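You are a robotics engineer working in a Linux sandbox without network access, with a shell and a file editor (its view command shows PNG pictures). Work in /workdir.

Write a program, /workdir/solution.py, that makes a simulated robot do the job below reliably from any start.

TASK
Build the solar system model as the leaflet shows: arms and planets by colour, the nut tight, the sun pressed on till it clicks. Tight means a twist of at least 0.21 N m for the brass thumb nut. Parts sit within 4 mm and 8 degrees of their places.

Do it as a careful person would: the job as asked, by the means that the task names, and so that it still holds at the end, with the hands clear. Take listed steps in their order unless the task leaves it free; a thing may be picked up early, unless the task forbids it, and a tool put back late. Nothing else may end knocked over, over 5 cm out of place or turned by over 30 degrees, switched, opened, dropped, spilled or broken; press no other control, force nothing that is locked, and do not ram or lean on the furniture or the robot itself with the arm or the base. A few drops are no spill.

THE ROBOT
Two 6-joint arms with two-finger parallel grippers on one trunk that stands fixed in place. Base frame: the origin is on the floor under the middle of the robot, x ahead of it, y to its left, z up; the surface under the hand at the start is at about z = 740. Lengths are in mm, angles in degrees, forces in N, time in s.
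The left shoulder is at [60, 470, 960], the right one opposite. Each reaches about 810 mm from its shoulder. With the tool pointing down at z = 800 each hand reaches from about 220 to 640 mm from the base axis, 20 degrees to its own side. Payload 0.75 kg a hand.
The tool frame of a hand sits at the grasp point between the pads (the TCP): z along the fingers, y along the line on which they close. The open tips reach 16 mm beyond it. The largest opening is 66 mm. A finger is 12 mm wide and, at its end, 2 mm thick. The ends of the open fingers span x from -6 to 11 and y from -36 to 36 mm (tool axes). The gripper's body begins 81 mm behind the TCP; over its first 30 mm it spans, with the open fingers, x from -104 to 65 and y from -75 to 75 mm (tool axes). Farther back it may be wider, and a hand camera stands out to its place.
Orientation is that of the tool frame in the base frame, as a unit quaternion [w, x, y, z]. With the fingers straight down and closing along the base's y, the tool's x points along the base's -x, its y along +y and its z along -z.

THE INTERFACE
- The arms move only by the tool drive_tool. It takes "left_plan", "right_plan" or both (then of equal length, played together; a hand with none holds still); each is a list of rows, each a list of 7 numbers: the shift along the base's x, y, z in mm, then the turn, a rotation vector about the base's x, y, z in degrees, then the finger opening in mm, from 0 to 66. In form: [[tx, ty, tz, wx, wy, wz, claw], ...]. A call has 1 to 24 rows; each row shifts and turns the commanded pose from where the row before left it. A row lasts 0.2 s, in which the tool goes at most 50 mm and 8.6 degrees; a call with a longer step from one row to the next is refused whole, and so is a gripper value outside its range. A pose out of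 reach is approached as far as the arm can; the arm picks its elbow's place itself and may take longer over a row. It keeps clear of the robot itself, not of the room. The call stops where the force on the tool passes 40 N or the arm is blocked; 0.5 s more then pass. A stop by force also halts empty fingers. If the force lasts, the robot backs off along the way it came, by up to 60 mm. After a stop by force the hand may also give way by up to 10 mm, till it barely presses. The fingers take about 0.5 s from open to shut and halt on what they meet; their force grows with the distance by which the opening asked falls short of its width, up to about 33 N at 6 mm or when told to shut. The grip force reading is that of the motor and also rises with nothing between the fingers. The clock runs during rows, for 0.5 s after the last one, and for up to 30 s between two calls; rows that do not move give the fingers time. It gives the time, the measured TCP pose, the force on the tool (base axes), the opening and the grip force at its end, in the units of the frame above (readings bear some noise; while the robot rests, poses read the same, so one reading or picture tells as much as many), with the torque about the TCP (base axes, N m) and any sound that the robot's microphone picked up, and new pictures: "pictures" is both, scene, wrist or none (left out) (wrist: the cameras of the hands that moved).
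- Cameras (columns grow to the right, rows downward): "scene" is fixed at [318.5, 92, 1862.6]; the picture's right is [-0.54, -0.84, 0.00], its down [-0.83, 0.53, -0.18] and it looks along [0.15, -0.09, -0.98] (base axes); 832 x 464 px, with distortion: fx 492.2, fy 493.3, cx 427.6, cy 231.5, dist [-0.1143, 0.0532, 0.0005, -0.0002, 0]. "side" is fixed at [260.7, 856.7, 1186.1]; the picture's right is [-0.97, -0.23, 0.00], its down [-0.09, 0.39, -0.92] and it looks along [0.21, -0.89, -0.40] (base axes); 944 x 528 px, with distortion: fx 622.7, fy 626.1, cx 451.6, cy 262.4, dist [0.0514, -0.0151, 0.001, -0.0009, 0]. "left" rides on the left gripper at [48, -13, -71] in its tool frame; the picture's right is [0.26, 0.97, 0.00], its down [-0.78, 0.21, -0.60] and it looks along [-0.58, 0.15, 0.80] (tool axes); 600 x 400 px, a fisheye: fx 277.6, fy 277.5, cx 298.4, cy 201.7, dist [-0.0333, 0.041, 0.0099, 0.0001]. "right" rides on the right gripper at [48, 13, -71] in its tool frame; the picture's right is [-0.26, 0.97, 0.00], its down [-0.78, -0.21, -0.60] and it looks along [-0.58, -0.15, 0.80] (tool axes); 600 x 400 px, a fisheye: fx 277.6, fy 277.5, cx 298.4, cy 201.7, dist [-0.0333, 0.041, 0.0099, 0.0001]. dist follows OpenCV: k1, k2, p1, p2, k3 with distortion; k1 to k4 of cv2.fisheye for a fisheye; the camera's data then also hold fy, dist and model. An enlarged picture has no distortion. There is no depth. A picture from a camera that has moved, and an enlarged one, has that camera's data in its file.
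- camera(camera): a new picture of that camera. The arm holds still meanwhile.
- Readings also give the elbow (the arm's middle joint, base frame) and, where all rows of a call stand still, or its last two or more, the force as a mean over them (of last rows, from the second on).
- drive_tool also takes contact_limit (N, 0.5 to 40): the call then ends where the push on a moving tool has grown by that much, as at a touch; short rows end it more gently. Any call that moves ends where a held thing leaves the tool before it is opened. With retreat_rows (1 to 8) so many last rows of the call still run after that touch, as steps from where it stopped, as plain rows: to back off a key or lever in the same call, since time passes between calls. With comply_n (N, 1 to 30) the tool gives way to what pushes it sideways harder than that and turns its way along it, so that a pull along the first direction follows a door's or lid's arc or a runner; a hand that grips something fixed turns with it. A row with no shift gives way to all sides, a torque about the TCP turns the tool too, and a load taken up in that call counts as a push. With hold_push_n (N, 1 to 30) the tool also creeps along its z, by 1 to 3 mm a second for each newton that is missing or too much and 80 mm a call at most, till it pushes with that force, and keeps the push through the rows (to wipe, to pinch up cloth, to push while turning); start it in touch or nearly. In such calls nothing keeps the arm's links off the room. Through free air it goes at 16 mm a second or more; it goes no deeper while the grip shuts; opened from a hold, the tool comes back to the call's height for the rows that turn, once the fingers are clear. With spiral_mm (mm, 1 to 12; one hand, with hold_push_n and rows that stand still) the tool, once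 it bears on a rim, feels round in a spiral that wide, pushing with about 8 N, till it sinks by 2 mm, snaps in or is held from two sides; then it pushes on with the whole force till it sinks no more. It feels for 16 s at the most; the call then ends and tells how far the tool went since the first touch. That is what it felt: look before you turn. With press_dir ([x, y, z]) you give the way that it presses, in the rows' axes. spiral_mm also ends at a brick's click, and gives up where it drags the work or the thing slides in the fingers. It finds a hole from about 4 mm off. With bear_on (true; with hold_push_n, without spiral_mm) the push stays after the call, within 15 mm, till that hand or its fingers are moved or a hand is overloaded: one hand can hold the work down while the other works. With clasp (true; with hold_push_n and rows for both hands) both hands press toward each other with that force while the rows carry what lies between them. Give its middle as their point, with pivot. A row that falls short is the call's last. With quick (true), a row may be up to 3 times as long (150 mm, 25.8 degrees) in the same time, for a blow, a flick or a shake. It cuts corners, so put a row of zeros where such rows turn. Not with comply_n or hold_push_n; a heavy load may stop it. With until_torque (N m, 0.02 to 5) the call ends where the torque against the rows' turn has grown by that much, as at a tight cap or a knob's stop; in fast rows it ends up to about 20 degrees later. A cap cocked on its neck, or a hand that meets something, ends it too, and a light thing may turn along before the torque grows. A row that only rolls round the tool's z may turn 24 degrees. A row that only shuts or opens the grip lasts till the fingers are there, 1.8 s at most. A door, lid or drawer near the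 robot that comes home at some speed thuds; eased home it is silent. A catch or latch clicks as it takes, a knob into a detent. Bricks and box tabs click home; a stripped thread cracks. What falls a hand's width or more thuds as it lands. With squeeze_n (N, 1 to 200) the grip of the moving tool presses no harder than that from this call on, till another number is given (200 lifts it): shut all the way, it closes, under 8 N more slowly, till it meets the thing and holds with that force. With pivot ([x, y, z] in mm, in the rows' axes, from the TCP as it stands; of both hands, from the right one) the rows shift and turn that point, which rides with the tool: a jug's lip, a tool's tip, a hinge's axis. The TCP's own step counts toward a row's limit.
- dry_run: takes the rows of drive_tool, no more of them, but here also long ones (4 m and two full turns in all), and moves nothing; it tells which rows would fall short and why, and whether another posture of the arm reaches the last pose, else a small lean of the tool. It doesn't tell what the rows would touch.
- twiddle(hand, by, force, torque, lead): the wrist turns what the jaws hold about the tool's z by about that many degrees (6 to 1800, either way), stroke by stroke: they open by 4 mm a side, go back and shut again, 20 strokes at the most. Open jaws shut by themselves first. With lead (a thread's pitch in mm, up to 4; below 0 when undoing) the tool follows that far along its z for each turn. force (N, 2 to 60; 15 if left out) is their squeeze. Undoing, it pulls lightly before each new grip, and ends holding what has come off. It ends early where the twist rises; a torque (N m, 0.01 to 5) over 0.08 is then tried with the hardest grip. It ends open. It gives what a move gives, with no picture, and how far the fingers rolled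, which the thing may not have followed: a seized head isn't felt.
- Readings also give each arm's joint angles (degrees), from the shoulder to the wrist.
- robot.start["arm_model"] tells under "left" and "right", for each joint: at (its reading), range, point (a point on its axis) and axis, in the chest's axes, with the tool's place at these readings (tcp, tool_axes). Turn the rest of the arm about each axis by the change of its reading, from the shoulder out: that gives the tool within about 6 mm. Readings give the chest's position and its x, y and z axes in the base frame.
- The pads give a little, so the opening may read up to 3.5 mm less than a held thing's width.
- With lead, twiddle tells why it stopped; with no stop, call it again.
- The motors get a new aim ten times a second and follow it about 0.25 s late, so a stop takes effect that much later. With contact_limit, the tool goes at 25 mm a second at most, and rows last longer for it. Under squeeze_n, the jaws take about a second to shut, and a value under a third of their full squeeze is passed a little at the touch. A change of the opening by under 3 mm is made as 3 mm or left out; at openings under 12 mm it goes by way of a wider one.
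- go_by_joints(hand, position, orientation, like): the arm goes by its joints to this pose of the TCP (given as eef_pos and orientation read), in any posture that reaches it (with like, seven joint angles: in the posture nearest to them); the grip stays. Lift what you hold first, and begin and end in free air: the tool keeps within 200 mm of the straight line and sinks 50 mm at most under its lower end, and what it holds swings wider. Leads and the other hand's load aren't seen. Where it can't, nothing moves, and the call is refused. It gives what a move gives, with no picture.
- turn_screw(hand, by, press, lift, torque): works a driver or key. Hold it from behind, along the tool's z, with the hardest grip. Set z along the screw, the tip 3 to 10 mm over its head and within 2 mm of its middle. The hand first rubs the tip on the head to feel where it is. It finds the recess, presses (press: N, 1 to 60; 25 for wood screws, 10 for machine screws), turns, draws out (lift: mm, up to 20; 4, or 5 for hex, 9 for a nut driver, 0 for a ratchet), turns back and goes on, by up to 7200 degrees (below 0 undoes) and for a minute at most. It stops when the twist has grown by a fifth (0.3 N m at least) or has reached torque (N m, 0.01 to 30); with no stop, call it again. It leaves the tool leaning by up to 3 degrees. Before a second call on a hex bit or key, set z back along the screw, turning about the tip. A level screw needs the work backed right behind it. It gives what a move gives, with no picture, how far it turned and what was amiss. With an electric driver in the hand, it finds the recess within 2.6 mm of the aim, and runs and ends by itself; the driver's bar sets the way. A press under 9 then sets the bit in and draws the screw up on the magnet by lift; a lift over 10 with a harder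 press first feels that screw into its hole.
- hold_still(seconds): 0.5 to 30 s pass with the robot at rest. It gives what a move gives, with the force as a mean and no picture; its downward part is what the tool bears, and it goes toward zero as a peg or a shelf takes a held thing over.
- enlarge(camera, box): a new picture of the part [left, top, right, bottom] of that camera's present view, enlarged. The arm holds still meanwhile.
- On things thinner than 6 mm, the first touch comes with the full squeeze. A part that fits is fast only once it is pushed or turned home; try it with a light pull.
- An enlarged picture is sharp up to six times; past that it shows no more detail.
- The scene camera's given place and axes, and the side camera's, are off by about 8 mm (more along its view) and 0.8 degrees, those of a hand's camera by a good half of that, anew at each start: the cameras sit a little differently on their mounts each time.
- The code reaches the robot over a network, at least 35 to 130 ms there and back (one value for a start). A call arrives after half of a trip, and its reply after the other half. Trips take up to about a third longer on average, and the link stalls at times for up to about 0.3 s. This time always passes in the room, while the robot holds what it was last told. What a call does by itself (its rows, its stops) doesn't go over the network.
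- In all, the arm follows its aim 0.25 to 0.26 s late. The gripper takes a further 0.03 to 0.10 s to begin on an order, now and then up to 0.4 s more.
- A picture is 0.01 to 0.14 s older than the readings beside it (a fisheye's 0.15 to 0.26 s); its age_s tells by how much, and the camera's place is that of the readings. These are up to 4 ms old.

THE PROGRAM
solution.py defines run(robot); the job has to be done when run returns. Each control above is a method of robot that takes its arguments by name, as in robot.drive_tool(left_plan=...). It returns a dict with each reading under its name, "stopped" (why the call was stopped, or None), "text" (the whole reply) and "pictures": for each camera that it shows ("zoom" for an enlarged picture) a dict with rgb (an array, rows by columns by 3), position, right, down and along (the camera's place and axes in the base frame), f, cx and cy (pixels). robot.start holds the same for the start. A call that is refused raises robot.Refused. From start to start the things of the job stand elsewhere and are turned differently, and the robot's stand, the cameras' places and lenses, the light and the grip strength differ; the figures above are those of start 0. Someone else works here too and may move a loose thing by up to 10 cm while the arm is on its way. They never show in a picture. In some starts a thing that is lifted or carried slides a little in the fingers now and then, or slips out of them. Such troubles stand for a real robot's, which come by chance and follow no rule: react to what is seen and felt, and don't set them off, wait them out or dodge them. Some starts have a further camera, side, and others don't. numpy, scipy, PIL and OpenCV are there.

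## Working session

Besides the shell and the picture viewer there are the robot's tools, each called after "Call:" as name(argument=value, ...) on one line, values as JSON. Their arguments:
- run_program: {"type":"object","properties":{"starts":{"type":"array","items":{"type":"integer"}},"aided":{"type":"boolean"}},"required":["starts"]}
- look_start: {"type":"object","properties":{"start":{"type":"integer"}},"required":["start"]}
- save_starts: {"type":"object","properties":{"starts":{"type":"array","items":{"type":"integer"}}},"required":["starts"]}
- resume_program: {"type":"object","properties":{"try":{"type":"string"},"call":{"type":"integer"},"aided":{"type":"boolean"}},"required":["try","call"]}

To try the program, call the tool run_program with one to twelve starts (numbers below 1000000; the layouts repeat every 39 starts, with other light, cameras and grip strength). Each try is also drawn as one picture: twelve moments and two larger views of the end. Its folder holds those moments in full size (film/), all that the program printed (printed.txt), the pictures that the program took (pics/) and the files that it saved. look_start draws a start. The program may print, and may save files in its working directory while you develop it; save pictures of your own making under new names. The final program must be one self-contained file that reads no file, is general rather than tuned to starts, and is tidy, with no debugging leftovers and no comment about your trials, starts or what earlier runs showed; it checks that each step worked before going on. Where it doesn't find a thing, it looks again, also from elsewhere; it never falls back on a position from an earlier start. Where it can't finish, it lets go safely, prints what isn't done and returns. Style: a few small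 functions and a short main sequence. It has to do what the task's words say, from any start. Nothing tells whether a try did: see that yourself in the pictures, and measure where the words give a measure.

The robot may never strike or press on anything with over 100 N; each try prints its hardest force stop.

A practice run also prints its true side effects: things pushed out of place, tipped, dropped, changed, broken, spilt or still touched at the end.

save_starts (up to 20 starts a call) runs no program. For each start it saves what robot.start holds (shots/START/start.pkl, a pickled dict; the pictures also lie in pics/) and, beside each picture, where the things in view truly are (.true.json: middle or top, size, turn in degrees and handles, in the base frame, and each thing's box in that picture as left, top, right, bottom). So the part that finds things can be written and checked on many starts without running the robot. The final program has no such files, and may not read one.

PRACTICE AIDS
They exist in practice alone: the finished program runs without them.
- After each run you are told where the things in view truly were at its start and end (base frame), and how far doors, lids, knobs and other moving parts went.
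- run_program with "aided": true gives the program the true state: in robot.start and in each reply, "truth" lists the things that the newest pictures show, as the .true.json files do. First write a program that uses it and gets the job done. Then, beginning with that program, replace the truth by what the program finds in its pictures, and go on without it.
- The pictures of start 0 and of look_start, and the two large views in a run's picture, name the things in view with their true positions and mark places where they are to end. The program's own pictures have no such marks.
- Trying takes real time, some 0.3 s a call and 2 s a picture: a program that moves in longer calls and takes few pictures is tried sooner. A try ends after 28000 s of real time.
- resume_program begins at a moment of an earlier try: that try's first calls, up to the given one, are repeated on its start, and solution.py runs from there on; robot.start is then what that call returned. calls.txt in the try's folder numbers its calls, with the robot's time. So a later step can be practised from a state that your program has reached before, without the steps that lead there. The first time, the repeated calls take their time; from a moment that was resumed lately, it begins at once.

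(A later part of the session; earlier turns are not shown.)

Call:
resume_program(try="026_start0", call=546)

```text
start 0: the program ran to its end; ended at 1053 s after 0 calls; force stops 0; side effects: solar jupiter arm on the floor; solar nut is still touched; picture: runs/027_start0/film.png
truly, at the start (base frame, mm): solar system base middle [408.0, -4.0, 794.0], turned -12.0 degrees; mercury arm middle [385.0, 331.0, 757.0], turned 60.0 degrees; venus arm middle [600.0, 331.0, 757.0], turned 154.0 degrees; earth arm middle [323.0, 190.0, 757.0], turned 147.0 degrees; mars arm middle [507.0, 186.0, 771.0], turned -91.0 degrees; jupiter arm middle [489.0, 384.0, 758.0], turned -72.0 degrees; saturn arm middle [338.0, 341.0, 757.0], turned 114.0 degrees; uranus arm middle [584.0, 209.0, 771.0], turned -91.0 degrees; neptune arm middle [475.0, 147.0, 757.0], turned 147.0 degrees; mercury ball middle [470.0, -395.0, 767.0], turned 96.0 degrees; venus ball middle [526.0, -388.0, 770.0], turned -40.0 degrees; earth ball middle [578.0, -396.0, 771.0], turned 106.0 degrees; mars ball middle [449.0, -193.0, 758.0], turned 93.0 degrees; jupiter ball middle [375.0, -414.0, 781.0], turned 78.0 degrees; saturn ball middle [526.0, -305.0, 777.0], turned 160.0 degrees; uranus ball middle [440.0, -449.0, 774.0], turned -6.0 degrees
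truly, at the end (base frame, mm): solar system base middle [348.0, -6.0, 794.0], turned -173.0 degrees; mercury arm middle [393.0, 20.0, 784.0], turned 30.0 degrees; venus arm middle [364.0, 50.0, 783.0], turned 75.0 degrees; earth arm middle [316.0, 50.0, 783.0], turned 120.0 degrees; mars arm middle [505.0, 184.0, 771.0], turned -91.0 degrees; saturn arm middle [325.0, -90.0, 782.0], turned -105.0 degrees; uranus arm middle [396.0, -89.0, 781.0], turned -60.0 degrees; neptune arm middle [448.0, -33.0, 780.0], turned -15.0 degrees; mercury ball middle [470.0, -395.0, 767.0], turned 96.0 degrees; venus ball middle [526.0, -388.0, 770.0], turned -40.0 degrees; earth ball middle [578.0, -396.0, 771.0], turned 106.0 degrees; mars ball middle [449.0, -193.0, 758.0], turned 93.0 degrees; jupiter ball middle [375.0, -414.0, 781.0], turned 78.0 degrees; saturn ball middle [526.0, -305.0, 777.0], turned 160.0 degrees; uranus ball middle [440.0, -449.0, 774.0], turned -6.0 degrees; neptune ball middle [549.0, -244.0, 763.0], turned 153.0 degrees
EXC
```

```bash
cd /workdir && W=260 ./lg ""; ./st; grep " pic " $(ls -d runs/*|tail -1)/log.txt | tail -1
```

```text
runs/027_start0
1053 Traceback (most recent call last):
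 line 1824, in experiment
 line 679, in goal
ValueError: matmul: Input operand 0 does not have enough dimensions (has 0, gufunc core with signature (n?,k),(k,m?)->(n?,m?) requires 1)

027_start0 
```

```bash
cd /workdir; ls; wc -l src/*.py; cat dev.py; cat x6.py; cat mk; ls runs | tail -5
```

```text
__pycache__
dev.py
dev0.py
dev1.py
dev2.py
devlib.py
lg
mk
mont.py
pics
py
runs
shots
show.py
solution.py
src
st
start0
sub.py
t1.py
t10.py
t11.py
t12.py
t13.py
t14.py
t15.py
t16.py
t17.py
t18.py
t19.py
t2.py
t20.py
t3.py
t4.py
t5.py
t6.py
t7.py
t8.py
t9.py
tmp
truth.py
x1.py
x2.py
x3.py
x4.py
x5.py
x6.py
  134 src/a_math.py
   58 src/b_colour.py
  223 src/b_vision.py
   81 src/c_fit.py
  135 src/d_find.py
  110 src/e_parts.py
  236 src/f_hand.py
   43 src/g_bench.py
  224 src/h_plan.py
  148 src/i_look.py
  212 src/j_skills.py
  124 src/k_site.py
   32 src/m_main.py
 1760 total


# ---------------------------------------------------------------- dev
import sys, pickle, time, os, traceback
np.set_printoptions(precision=1,suppress=True,linewidth=200)
LOG=None; BENCH=None; T0=time.time(); NV=[0]
def fmt(x):
    if isinstance(x,(float,np.floating)): return '%.2f'%x
    return str(x)
def note(*a):
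    global LOG
    LOG=LOG or open('log.txt','w',buffering=1)
    LOG.write('[%d c%d t%.0f] '%(time.time()-T0,getattr(BENCH,'calls',0),BENCH.readings['time'] if BENCH else 0)+' '.join(map(fmt,a))+'\n')
def brief(x): return f"({x.hand.name} c{x.cost:.1f} p{x.grasp.point.round()} w{x.grasp.width} lean{int(angle((x.T @ x.grasp.G)[:3, 2], -Z))} o{x.opening})"
_call=Bench.call
def call(self,control,**k):
    self.calls=getattr(self,'calls',0)+1
    r=_call(self,control,**k); t=r.get('text','')
    odd=[l for l in t.split('\n') if l and not l.startswith(('time','left','right','chest'))]
    if control not in('enlarge','camera') and (r.get('stopped') or odd): note('REPLY',control,r.get('stopped'),' | '.join(odd)[:330])
    return r
Bench.call=call
_swing=Hand.swing
def swing(self,stations,mm=40.,rest=0,**k):
    q0,s0=self.joints(),self.slack.copy(); r=_swing(self,stations,mm,rest,**k)
    if len(stations):
        with open('swings.pkl','ab') as f: pickle.dump((self.name,q0,s0,np.array(stations),self.joints(),mm,rest,self.bench.calls,r['time']),f)
    return r
Hand.swing=swing
_picture=Hand.picture
def picture(self,*a):
    v=_picture(self,*a); v.n=NV[0]; NV[0]+=1
    d=dict(v.__dict__); d['rgb']=np.clip(v.rgb+.5,0,255).astype(np.uint8); d.pop('cells'); d['hiders']=[s.__dict__ for s in v.hiders]
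    d['parts']={n:p.T for n,p in BENCH.parts.items() if p.local is not None}; d['hand']=self.name; d['tools']={h.name:h.T for h in BENCH.hands}
    d['rgb']=cv2.imencode('.jpg',d['rgb'][...,::-1],[1,95])[1]
    pickle.dump(d,open(f'v{v.n:03d}.pkl','wb')); note('pic',v.n,self.name); return v
Hand.picture=picture
def save(b,tag):
    name=lambda c:None if c is None else c.name
    tag=tag.replace(' ','_')
    pickle.dump(dict(time=b.readings['time'],q=[h.joints() for h in b.hands],slack=[h.slack for h in b.hands],edge=b.edge,space=b.space,hands={h.name:(h.flaws,h.cast,h.opening,name(h.held)) for h in b.hands},
        parts={n:(name(p.carrier),p.local,tuple(p.grasp) if getattr(p,'grasp',None) else None) for n,p in b.parts.items()}),open(f'state_{tag}.pkl','wb')); note('STATE',tag)
def restore(b,f):
    d=pickle.load(open(f,'rb')); b.edge=d['edge']; b.space=d.get('space'); al={**b.parts,**{h.name:h for h in b.hands},None:None}
    for h in b.hands: fl,h.cast,h.opening,held=d['hands'][h.name]; h.set_flaws(fl); h.held=al[held]
    for n,(c,l,g) in d['parts'].items(): p=b.parts[n]; p.carrier,p.local,p.grasp=al[c],l,Grasp(*g) if g else None
def resume(b):
    import glob
    for f in sorted(glob.glob('../*/state_*.pkl'))[::-1]:
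        d=pickle.load(open(f,'rb'))
        if abs(d.get('time',-9)-b.readings['time'])<3 and np.abs(np.array(d['q'])-[h.joints() for h in b.hands]).max()<3:
            restore(b,f); note('RESUMED',f)
            for h,s in zip(b.hands,d['slack']): h.slack=s
            return True
def run(robot):
    global BENCH
    BENCH=Bench(robot)
    try: experiment(BENCH)
    except Exception: note(traceback.format_exc()); print("EXC")
def state(h): return (h.T[:3,3], np.array(h.reads('contact_force')), np.array(h.reads('ft_torque'))*100, h.reads('finger_gap'),h.joints()[5])
def experiment(b):
    resume(b); L,R=b.hands
    for n in ('jupiter arm','mars arm'): b.parts[n].local=b.parts[n].carrier=None
    p=b.parts['nut']; h=R; goal=p.goal
    h.push(3,3); note('pushed',height(p,goal),*state(h)); park(L)
    def roll(deg,rate,**o):
        z=h.told()[:3,2]; n=int(abs(deg)/rate)+1; return h.drive([np.r_[0,0,0,z*deg/n]]*n,**o)
    for k in range(12):
        span=150-h.side*h.joints()[5]
        r=roll(span,8,until_torque=.12,**(dict(hold_push_n=3) if k==0 else {}))
        note('turned',span,*state(h))
        if r['stopped']: break
        h.held=None; p.put(p.T); h.set_opening(42)
        r=roll(-300,23); note('back',*state(h))
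        if r['stopped']: return
        T=h.T; T[:2,3]=goal[:2,3]; T[2,3]=goal[2,3]+19; h.line_to(T,tries=2); 
        v=h.picture(at(goal,10*Z),50)
        h.set_opening(0); note('shut',*state(h))
    save(b,'snug')
    for k in range(6):
        r=roll(6,1,until_torque=.35,hold_push_n=15); note('tight',*state(h))
        if r['stopped']: break
    h.held=None; h.set_opening(42); withdraw(h); locate_base(b)
#!/bin/bash
cd /workdir; cat src/[a-y]_*.py dev.py $1 > solution.py; python3 -m py_compile solution.py
023_start0
024_start0
025_start0
026_start0
027_start0
```

```bash
cd /workdir; cat src/a_math.py src/e_parts.py src/f_hand.py
```

```text
import copy
from collections import namedtuple

import cv2
import numpy as np
from scipy.linalg import block_diag
from scipy.ndimage import gaussian_filter
from scipy.spatial import ConvexHull
from scipy.spatial.distance import cdist
from scipy.spatial.transform import Rotation

# ---------------------------------------------------------------- geometry
X, Y, Z = np.eye(3)


def unit(v):
    v = np.asarray(v, float)
    return v / np.maximum(np.linalg.norm(v, axis=-1, keepdims=True), 1e-9)


def norm(v):
    return float(np.linalg.norm(v))


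def rot(v):
    """Rotation matrix of a rotation vector in degrees."""
    return cv2.Rodrigues(np.radians(np.asarray(v, float)))[0]


def rotvec(R):
    return Rotation.from_matrix(R[:3, :3]).as_rotvec(degrees=True)


def pose(p=(0, 0, 0), R=np.eye(3)):
    T = np.eye(4)
    T[:3, :3], T[:3, 3] = R, p
    return T


def poses(p, R):
    """Many poses at once."""
    T = np.tile(np.eye(4), (len(R), 1, 1))
    T[:, :3, :3], T[:, :3, 3] = R, p
    return T


def turn(v):
    return pose(R=rot(v))


def inv(T):
    return pose(-T[:3, :3].T @ T[:3, 3], T[:3, :3].T)


def at(T, points):
    return np.asarray(points, float) @ T[:3, :3].T + T[:3, 3]


def axes(z, x):
    """Right-handed frame with this z axis and its x axis as near to x as can be."""
    z = unit(z)
    y = unit(np.cross(z, x))
    return np.stack(np.broadcast_arrays(np.cross(y, z), y, z), -1)


def heading(degrees):
    return np.array([np.cos(np.radians(degrees)), np.sin(np.radians(degrees)), 0.])


def bearing(v):
    return float(np.degrees(np.arctan2(v[1], v[0])))


def angle(a, b):
    return np.degrees(np.arccos(np.clip((unit(a) * unit(b)).sum(-1), -1, 1)))


def wrap(degrees):
    return (degrees + 180.) % 360. - 180.


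def nudge(T, d):
    """T shifted by d[:3] and turned about its own origin by d[3:], both in the outer frame's axes."""
    return pose(T[:3, 3] + d[:3], rot(d[3:6]) @ T[:3, :3])


def gap_between(A, B):
    """The nudge that takes pose A to pose B."""
    return np.r_[B[:3, 3] - A[:3, 3], rotvec(B[:3, :3] @ A[:3, :3].T)]


# ---------------------------------------------------------------- kinematics
SIDE = {'left': -1, 'right': 1}
UPPER, FORE, HAND, ELBOW_SET = 305.9, 300., 199.6, 11.31
Q_LOW = np.array([-120, -95, 22, -165, 10, -171.])
Q_HIGH = np.array([120, 68, 150, 165, 122, 171.])


def shoulder(hand):
    return np.array([60., -470. * SIDE[hand], 960.])


def links(hand, q, flaws=[np.eye(4)] * 6):
    """The frames of the six joints and of the tool; flaws shift and turn each joint out of its place."""
    s, T, frames = SIDE[hand], pose(shoulder(hand)), []
    turns = (s * q[0] * Z, (q[1] + ELBOW_SET) * Y, (q[2] - ELBOW_SET) * Y, s * q[3] * Z, q[4] * Y, s * q[5] * Z)
    for flaw, turned, length in zip(flaws, turns, (0, UPPER, FORE, 0, 0, HAND)):
        frames.append(T @ flaw @ turn(turned))
        T = frames[-1] @ pose(length * Z)
    return frames + [T]


def forward(hand, q):
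    return links(hand, q)[-1]


def inverse(hand, T):
    """Joint angles for tool poses, with the elbow up and the wrist not flipped; the arm is stretched for those out of reach."""
    s = SIDE[hand]
    x, y, z = np.moveaxis(T[..., :3, 3] - HAND * T[..., :3, 2] - shoulder(hand), -1, 0)
    c = np.clip((x * x + y * y + z * z - UPPER ** 2 - FORE ** 2) / (2 * UPPER * FORE), -1, 1)
    swing, bend = np.arctan2(y, x), np.arccos(c)
    lift = np.arctan2(np.hypot(x, y), z) - np.arctan2(FORE * np.sin(bend), UPPER + FORE * c)
    back = Rotation.from_euler('zy', -np.stack([swing, lift + bend], -1).reshape(-1, 2)).as_matrix()
    M = back.reshape(T[..., :3, :3].shape) @ T[..., :3, :3]
    q = [s * swing, lift, bend, s * np.arctan2(M[..., 1, 2], M[..., 0, 2]), np.arccos(np.clip(M[..., 2, 2], -1, 1)),
         s * np.arctan2(M[..., 2, 1], -M[..., 2, 0])]
    return np.degrees(np.stack(q, -1)) + [0, -ELBOW_SET, ELBOW_SET, 0, 0, 0]


def strain(q):
    """How awkward postures are: the nearer a joint is to its limit the more, and infinitely so beyond it."""
    room = np.minimum(q - Q_LOW, Q_HIGH - q)
    return np.where(room.min(-1) > 0, 2 * np.exp(-np.abs(room) / 9).sum(-1), np.inf)


# ---------------------------------------------------------------- the parts
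TABLE = 740.
HUB_TOP, POST_TOP, SOCKET_RING, BAR, PEG, PIN, STEM, BOSS, NUT = 40., 108., 31., 10., 15., 14., 15.4, 22., 14.
PLANETS = {  # colour of the arm and of the ball, length of the arm, radius of the ball; in their order round the base
    'mercury': ('grey', 'stone', 53, 9), 'venus': ('white', 'white', 66, 12), 'earth': ('blue', 'blue', 79, 12.5),
    'mars': ('red', 'rust', 92, 10.5), 'jupiter': ('orange', 'amber', 107, 23), 'saturn': ('yellow', 'gold', 123, 19),
    'uranus': ('teal', 'teal', 139, 16), 'neptune': ('purple', 'purple', 155, 15.5)}

# Where a part can be gripped: between two of its points, so wide, closing along the axes marked, with the fingers leaning
# so freely from its upright, and with that point so far along the fingers (from the deepest hold to the slightest).
Handle = namedtuple('Handle', 'start end width closing lean depths cost')


class Part:
    """A part's shape, the ways in which it may rest and be gripped, its seat in the model and where it is now."""

    def __init__(self, name, kind, solids, handles=(), rests=((0, 0, 0),), on=None, seat=np.eye(4), stroke=0.):
        self.name, self.kind, self.solids, self.colour = name, kind, solids, solids[0].colour
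        self.handles, self.rests, self.on, self.seat = handles, np.array([rot(r) for r in rests]), on, seat
        self.carrier, self.local, self.grasp, self.grasps, self.stroke = None, None, None, [], stroke
        self.foot = min(s.T[2, 3] - s.half[2] for s in solids) * Z
        painted = [s for s in solids if s.colour != 'unknown']
        cores = [cloud([s], -2.5, -min(.8, s.half[2] / 2), 50 if s is solids[0] else 12) for s in painted]
        for hole in solids[-1:] * (kind in ('ring', 'nut')):
            cores[0] = cores[0][np.hypot(*cores[0][:, :2].T) > hole.half[0] + 1]
        self.core = np.vstack(cores)
        self.core_paints = np.repeat([PAINT[s.colour] for s in painted], [len(c) for c in cores])
        self.halo, self.skin = cloud(solids, 3, 6, 60), cloud(solids, -.5, 0, 240)
        self.middle, half = solids[0].T[:3, 3], solids[0].half
        self.size = np.linalg.norm(self.skin - self.middle, axis=1).max()
        self.area = 3.5 * half[0] * half[1]
        self.marks = self.middle + np.diag([half[0] * (kind in ('arm', 'base')), 0, 30])
        self.spins = spins(kind)
        self.wobble = np.minimum(250 / np.array([max(half[1:]), max(half[::2]), max(half[:2])]), 15)

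    @property
    def T(self):
        return self.carrier.T @ self.local if self.carrier else self.local

    @property
    def centre(self):
        return at(self.T, self.middle)

    @property
    def goal(self):
        return self.on.T @ self.seat

    def put(self, T, carrier=None):
        """Notes the part's pose, and the hand or the part that it moves with."""
        self.carrier, self.local = carrier, inv(carrier.T) @ T if carrier else T


def spins(kind):
    """Turns about a part's middle that leave its main solid as it is."""
    if kind == 'arm':
        return np.array([turn(flip * Z) @ turn(roll * X) for flip in (0, 180) for roll in range(0, 360, 15)])
    if kind in ('ball', 'sun'):
        return np.array([turn(tilt * heading(way)) for tilt in range(0, 180, 12)
                         for way in np.arange(0, 360, 12 / np.sin(np.radians(tilt + .1)))])
    return np.array([turn(way * Z) for way in (range(0, 360, 5) if kind == 'base' else [0])])


def make_base():
    solids = [rod(79.2, 0, 18, 'navy'), rod(46, 18, HUB_TOP, 'wood'), rod(3.8, HUB_TOP, POST_TOP - 1.5, 'unknown')]
    for i, (colour, *_) in enumerate(PLANETS.values()):
        solids += placed([box([-5.28, -5.28, HUB_TOP], [5.28, 5.28, HUB_TOP + .05], 'hole', pose(SOCKET_RING * X)),
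                          rod(10.07, 18, 18.05, colour, 61.45)], turn(45 * i * Z))
    return Part('base', 'base', solids, [Handle(50 * Z, 62 * Z, 8, X + Y, .4, (6, 10), 0)])


def make_arm(name, colour, length, base, index):
    solids = [box([-5.8, -5.85, 0], [length - 6.2, 5.85, 9.8], colour), box([-5, -5, -15], [5, 5, 0], colour),
              rod(2.75, 9.8, 23.5, 'brass', length - 12)]
    near, far = np.array([2, 0, BAR / 2]), np.array([length - 14, 0, BAR / 2])
    handles = [Handle(near, near + 22 * X, 12, Y, .4, (10.5, 14), 0), Handle(near, far, 12, Y, .6, (10.5, 14), .2),
               Handle(near, far, BAR, Z, 1, (10.5, 14), .2), Handle(-9 * Z, -11 * Z, 10, X, 9, (10.5, 14), 1)]
    return Part(name + ' arm', 'arm', solids, handles, [(0, 0, 0), (0, 5, 0), (90, 0, 0), (-90, 0, 0)],
                base, turn(45 * index * Z) @ pose([SOCKET_RING, 0, HUB_TOP]), PEG)


def make_ball(name, kind, colour, radius, stem, on, foot, stroke, more=()):
    reach = radius + STEM
    lying = np.degrees(np.arccos(radius / np.hypot(reach, stem)) + np.arctan2(stem, reach))
    solids = [ball(radius - .4, 0, colour), rod(stem, -reach, -.8 * radius, colour), *more]
    handles = [Handle(0 * Z, 0 * Z, 2 * radius, X + Y + .1 * Z, .6, (5, 9), 0)] * 3
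    handles += [Handle((4 - reach) * Z, (8 - reach) * Z, 2 * stem, X + Y, 9, (9, 13), .5)]
    return Part(name, kind, solids, handles, [(0, 0, 0), (0, 0, 0), (lying, 0, 0), (lying, 0, 0), (115, 0, 0), (160, 0, 0)],
                on, pose(foot + reach * Z), stroke)


def make_parts():
    base = make_base()
    parts = [base]
    for i, (name, (colour, paint, length, radius)) in enumerate(PLANETS.items()):
        arm = make_arm(name, colour, length, base, i)
        ledge = [rod(21.5, -5, -2, paint)] * (name == 'saturn')
        parts += [arm, make_ball(name, 'ball', paint, radius, 6.25, arm, [length - 12, 0, BAR], PIN, ledge)]
    clamp = HUB_TOP + BAR
    parts += [make_ball('sun', 'sun', 'sun', 28, 8, base, (clamp + BOSS + NUT) * Z, POST_TOP - clamp - BOSS - NUT),
              Part('clamp disc', 'disc', [rod(39.5, 0, 3.5, 'navy'), rod(11, 3.5, BOSS, 'navy'), rod(4.3, BOSS, BOSS + .05, 'unknown')],
                   [Handle(13 * Z, 15 * Z, 22, X + Y, .3, (8, 11), 0)], on=base, seat=pose(clamp * Z), stroke=POST_TOP - clamp),
              Part('nut', 'nut', [rod(14.7, 4, NUT, 'brass'), rod(8.7, 0, 4, 'brass'), rod(4.1, NUT, NUT + .05, 'unknown')],
                   [Handle(9 * Z, 9 * Z, 29.4, X + Y, 0, (9, 10), 0)], on=base, seat=pose((clamp + BOSS) * Z), stroke=POST_TOP - clamp - BOSS),
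              Part('ring', 'ring', [rod(29, 0, 5, 'brown'), rod(19.5, 5, 5.05, 'unknown')],
                   [Handle(2.5 * Z, 2.5 * Z, 58, X + Y, .15, (12, 14), 0)], seat=pose(-2 * Z), stroke=16)]
    parts = {part.name: part for part in parts}
    parts['ring'].on = parts['saturn']
    return parts


# ---------------------------------------------------------------- the hands
OPEN = 66.
STILL = np.zeros(6)
MOUNT = {hand: pose([48, 12.8 * s, -70.9], axes([-.58, -.155 * s, .8], [-.259 * s, .966, 0])) for hand, s in SIDE.items()}
FLAW_SPREAD = np.array([[20, 20, 3, .4, .4, 4], [1.5, 1.5, 1.5, .3, 3, .3], [1.5, 1.5, 1.5, .3, 3, .3], [1.5, 1.5, 1.5, .3, .3, 4],
                        [.7, .7, .7, .2, 4, .2], [.5, .5, .3, .2, .2, 4], [8, 8, 8, .6, .6, .6]]).ravel()
BAND = np.array([.23, .8, .36, .17, .38, .18])  # degrees by which friction lets each joint trail its aim
TREMOR = np.array([.05, .15, .2, .12, .22, .15])  # degrees by which each joint misses when it moves
STIFFNESS = np.array([43, 265, 227, 10.4, 37, 10.4])  # N m per radian
SUBSETS = np.array([[i >> j & 1 for j in range(6)] for i in range(1, 64)], bool)
FINGER = np.array([(-73, -25, 19, 5, 28), (-48, -33, 27, 4, 28), (16, -2.5, 8, 0, 2)])  # z, x from and to, y from and to


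def finger_points(levels, across):
    """Points round the outline of one shut finger at each level along it."""
    ends = [[np.interp(z, FINGER[:, 0], column) for column in FINGER.T] for z in levels]
    return np.array([(x, y, z) for z, x0, x1, y0, y1 in ends for x in np.linspace(x0, x1, across) for y in (y0, y1)])


def body_solids(side):
    """The gripper's rail, its housing, the camera, the bracket opposite and the wrist."""
    return [box([-22, -75, -98], [24, 75, -73], 'black'), box([-42, -22, -135], [30, 22, -87], 'black'),
            box([24, 13 * side - 11, -94], [63, 13 * side + 11, -72], 'black'), box([-104, -23, -138], [-42, 23, -96], 'black'),
            box([-40, -40, -225], [40, 40, -135], 'black')]


def lattice(solid):
    """Points about 14 mm apart on the faces of a box."""
    grid = np.stack(np.meshgrid(*[np.linspace(-1, 1, int(h / 7) + 2) for h in solid.half]), -1).reshape(-1, 3)
    return at(solid.T, grid[np.abs(grid).max(1) == 1] * solid.half)


class Trouble(Exception):
    """A step did not work as it should."""


class Hand:
    """One arm with its gripper and camera. Poses are true ones: the readings corrected by the flaws found in calibration."""

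    def __init__(self, bench, name):
        self.bench, self.name, self.side = bench, name, SIDE[name]
        self.opening, self.held, self.cast, self.sightings = OPEN, None, np.zeros(2), []
        self.body, self.slack = body_solids(self.side), np.zeros(6)
        self.fingers = [Hull(finger_points(FINGER[:, 0], 2) * [1, s, 1], 'black') for s in (-1, 1)]
        finger, body = finger_points(24 - np.geomspace(8, 97, 14), 5), np.vstack([lattice(s) for s in self.body])
        self.points = np.vstack([finger, finger * [1, -1, 1], body])
        self.travel = np.repeat([.5 * Y, -.5 * Y, 0 * Y], [len(finger), len(finger), len(body)], 0)
        self.radii = np.r_[np.tile(.04 * (16 - finger[:, 2]), 2), np.full(len(body), 5.), np.full(12, 45.)]
        self.set_flaws(np.zeros(42))

    def set_flaws(self, flaws):
        self.flaws = flaws
        *self.joint_flaws, camera = (pose(f[:3], rot(f[3:])) for f in flaws.reshape(7, 6))
        self.mount = MOUNT[self.name] @ camera
        self.zeros = flaws[[5, 10, 16, 23, 28, 35]] * [self.side, 1, 1, self.side, 1, self.side]

    @property
    def other(self):
        return next(hand for hand in self.bench.hands if hand is not self)

    def reads(self, what):
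        return self.bench.readings[self.name + '_' + what]

    def joints(self):
        return np.delete(self.reads('joint angles'), 2)

    def told(self):
        return pose(self.reads('eef_pos'), Rotation.from_quat(np.roll(self.reads('orientation'), -1)).as_matrix())

    def true_at(self, q):
        return links(self.name, q, self.joint_flaws)[-1]

    def error_at(self, q):
        return self.true_at(q) @ inv(forward(self.name, q))

    @property
    def T(self):
        return self.error_at(self.joints()) @ self.told()

    def solve(self, T):
        """The joint readings at which the tool is at these poses."""
        return inverse(self.name, pose(-self.flaws[:3]) @ T) - self.zeros

    def bones(self, T, q):
        """The shoulder, the elbow and the wrist."""
        swing, lift = self.side * (q[0] + self.zeros[0]), np.radians(q[1] + self.zeros[1] + ELBOW_SET)
        top = shoulder(self.name) + self.flaws[:3]
        return top, top + UPPER * (np.sin(lift) * heading(swing) + np.cos(lift) * Z), at(T, -HAND * Z)

    def skin(self, T, q, opening):
        """Points and radii of balls that cover the gripper and the arm."""
        top, elbow, wrist = self.bones(T, q)
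        arm = [np.linspace(top, elbow, 7)[2:], np.linspace(elbow, wrist, 8)[1:]]
        return np.vstack([at(T, self.points + opening * self.travel), *arm]), self.radii

    def gripper(self, T, opening):
        fingers = [finger.moved(T @ pose(s * opening / 2 * Y)) for finger, s in zip(self.fingers, (-1, 1))]
        return fingers + placed(self.body, T)

    def solids(self, T=None, opening=None):
        """The gripper and the arm as solids, at a tool pose or where they are now."""
        T, opening = (self.T, self.reads('finger_gap')) if T is None else (T, opening)
        bones = self.bones(T, self.solve(T))
        return self.gripper(T, opening) + [box([-38, -38, -20], [38, 38, norm(b - a)], 'black', pose(a, axes(b - a, Z + .01 * X)))
                                           for a, b in zip(bones, bones[1:])]

    def drive(self, steps, **options):
        rows = [[*map(float, step), float(self.opening)] for step in steps]
        for i in range(0, len(rows), 24):
            reply = self.bench.call('drive_tool', **{self.name + '_plan': rows[i:i + 24]}, **options)
            if reply['stopped']:
                self.slack = np.zeros(6)
                break
        self.check_grip()
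        return reply

    def check_grip(self):
        part = self.held
        if part and self.reads('finger_gap') < part.grasp.width * .65 - 1.5:
            self.held = None
            part.put(pose((TABLE + 20 - part.centre[2]) * Z) @ part.T)
            raise Trouble(f'the {part.name} slipped out of the {self.name} hand')

    def set_opening(self, opening, **options):
        self.opening = float(np.clip(opening, 0, OPEN))
        self.drive([STILL] * 3, **options)

    def swing(self, stations, mm=40., rest=0, **options):
        """Moves the aim through these joint readings one after the other, by at most so many mm a row.
        Each joint's friction band is taken up first, so that all joints set off together."""
        start = q = self.joints()
        way, slack = [q], self.slack
        for goal in stations:
            fine = [forward(self.name, x) for x in np.linspace(q, goal, 7)]
            moves = np.array([gap_between(a, b) for a, b in zip(fine, fine[1:])])
            n = int(6 * max(np.linalg.norm(moves[:, :3], axis=1).max() / mm, np.linalg.norm(moves[:, 3:], axis=1).max() / 7.3)) + 1
            way, q = way + list(np.linspace(q, goal, n + 1)[1:]), goal
        trails = BAND * np.sign(np.diff(way, axis=0).round(4))
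        aims = [start, start + trails[0] - slack, *(way[1:] + trails - slack)]
        aims = aims[:2] + [x for a, b in zip(aims[1:], aims[2:]) for x in np.linspace(a, b, 2 + self.too_far(a, b))[1:]]
        tools = [forward(self.name, aim) for aim in aims]
        reply = self.drive([gap_between(a, b) for a, b in zip(tools, tools[1:])] + [STILL] * rest, **options)
        if not reply['stopped']:
            self.slack = np.clip(trails[-1] + (q - self.joints()) * (np.abs(q - start).max() < 6), -BAND, BAND)
        return reply

    def too_far(self, a, b):
        step = gap_between(forward(self.name, a), forward(self.name, b))
        return norm(step[:3]) > 49 or norm(step[3:]) > 8.5

    def jacobian(self, point):
        """How a point that rides with the tool shifts, and how the tool turns, for a degree of each joint."""
        frames = np.array(links(self.name, self.joints(), self.joint_flaws)[:6])
        spins = np.einsum('nij,nj->ni', frames[:, :3, :3], [self.side * Z, Y, Y, self.side * Z, Y, self.side * Z])
        return np.vstack([np.radians(np.cross(spins, point - frames[:, :3, 3])).T, spins.T])

    def miss(self, T, point=12 * Z):
        """How far a point of the tool is from where it is with the tool at T, and how far the tool is turned from there."""
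        return gap_between(self.T @ pose(point), T @ pose(point))

    def along(self, way, **options):
        """Moves the tool through true poses."""
        stations = self.solve(np.array([self.T, *way]))
        if not np.isfinite(strain((stations[-1] + stations[0]) / 2 + (stations[-1] - stations[0]) / 2.2)):
            raise Trouble(f'a place is out of the {self.name} hand\'s reach')
        return self.swing(stations[1:] - stations[0] + self.joints(), **options)

    def line_to(self, T, within=2., tries=3, point=12 * Z, weights=(1, 1, 1, .7, .7, .7), **options):
        """Goes straight to T, then corrects what is left with those joints whose move gains more than their tremor loses.
        Returns the weighted miss."""
        for _ in range(tries):
            miss = self.miss(T, point)
            if norm(miss * weights) < within:
                break
            if norm(miss[:3]) > 8 or norm(miss[3:]) > 4:
                step, n = gap_between(self.T, T), int(norm(miss) / 25) + 1
                self.along([nudge(self.T, step * (i + 1) / n) for i in range(n)], **options)
            else:
                J = np.array(weights)[:, None] * self.jacobian(at(self.T, point))
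                moves = [subset * np.linalg.lstsq(J * subset, miss * weights, rcond=None)[0] for subset in SUBSETS]
                best = min(moves, key=lambda move: norm(J @ move - miss * weights) ** 2 + norm(J * TREMOR * (move != 0)) ** 2)
                self.swing([self.joints() + best], **options)
        return norm(self.miss(T, point) * weights)

    def lean(self, force, point=12 * Z, **options):
        """Adds to the aim what makes the soft joints press with this force at a point of the tool."""
        torques = np.degrees(self.jacobian(at(self.T, point))[:3]).T @ force / 1000
        return self.swing([self.joints() + np.degrees(torques / STIFFNESS)], **options)

    def push(self, force, seconds, **options):
        """Goes straight down until it presses with this force."""
        here, below = (forward(self.name, q)[:3, 3] for q in self.solve(np.array([self.T, pose(-15 * Z) @ self.T])))
        self.drive([STILL] * int(5 * seconds), hold_push_n=force, press_dir=unit(below - here).tolist(), **options)
        self.slack = np.zeros(6)

    def picture(self, target, radius):
        """An enlarged view of what lies within a radius of a point."""
        p = at(inv(self.T @ self.mount), target)
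        middle = np.clip(np.array([298, 201]) + 277 * np.radians(angle(p, Z)) * unit(p[:2]), 0, [599, 399])
        half = max(277 * np.arctan(radius / norm(p)), 34)
        frame = np.clip([middle - half, middle + half], 0, [599, 399]).astype(int)
        view = View(self.bench.call('enlarge', camera=self.name, box=frame.ravel().tolist())['pictures']['zoom'], self.cast)
        view.joints = self.joints()
        view.T, view.hiders = self.camera_at(view), self.solids()[:2] + self.other.solids()
        return view

    def camera_at(self, view):
        return self.error_at(view.joints) @ view.told @ inv(MOUNT[self.name]) @ self.mount

    def find_flaws(self):
        """Finds the flaws of the joints and of the camera's mount that explain all sightings of the base."""
        def misfit(flaws):
            self.set_flaws(flaws)
            return np.concatenate([weight @ gap_between(T, self.camera_at(view) @ seen)
                                   for view, seen, T, weight in self.sightings] + [flaws / FLAW_SPREAD])
        flaws = self.flaws
        for i in range(4):
            r = misfit(flaws)
            if i < 2:
                J = np.array([(misfit(flaws + d) - r) / .01 for d in .01 * np.eye(42)]).T
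            w = 1 / (1 + (r / 3) ** 2 * (i > 0))
            flaws = flaws - np.linalg.solve((J.T * w) @ J, (J.T * w) @ r)
        return np.linalg.norm(misfit(flaws)[:-42].reshape(-1, 6), axis=1)


def facing(yaw, lean=0., way=0.):
    """Tool axes with the fingers down and the camera toward the bearing yaw; the hand leans toward the bearing way."""
    return rot(lean * heading(way + 90)) @ axes(-Z, heading(yaw))


def random_axes(n, lean):
    """Random tool axes with the fingers within so many degrees of straight down."""
    tilts = Rotation.from_rotvec(lean * RANDOM.random((n, 1)) ** .6 * unit(RANDOM.normal(size=(n, 3)) * [1, 1, 0]), degrees=True)
    return tilts.as_matrix() @ axes(-Z, RANDOM.normal(size=(n, 3)))
```

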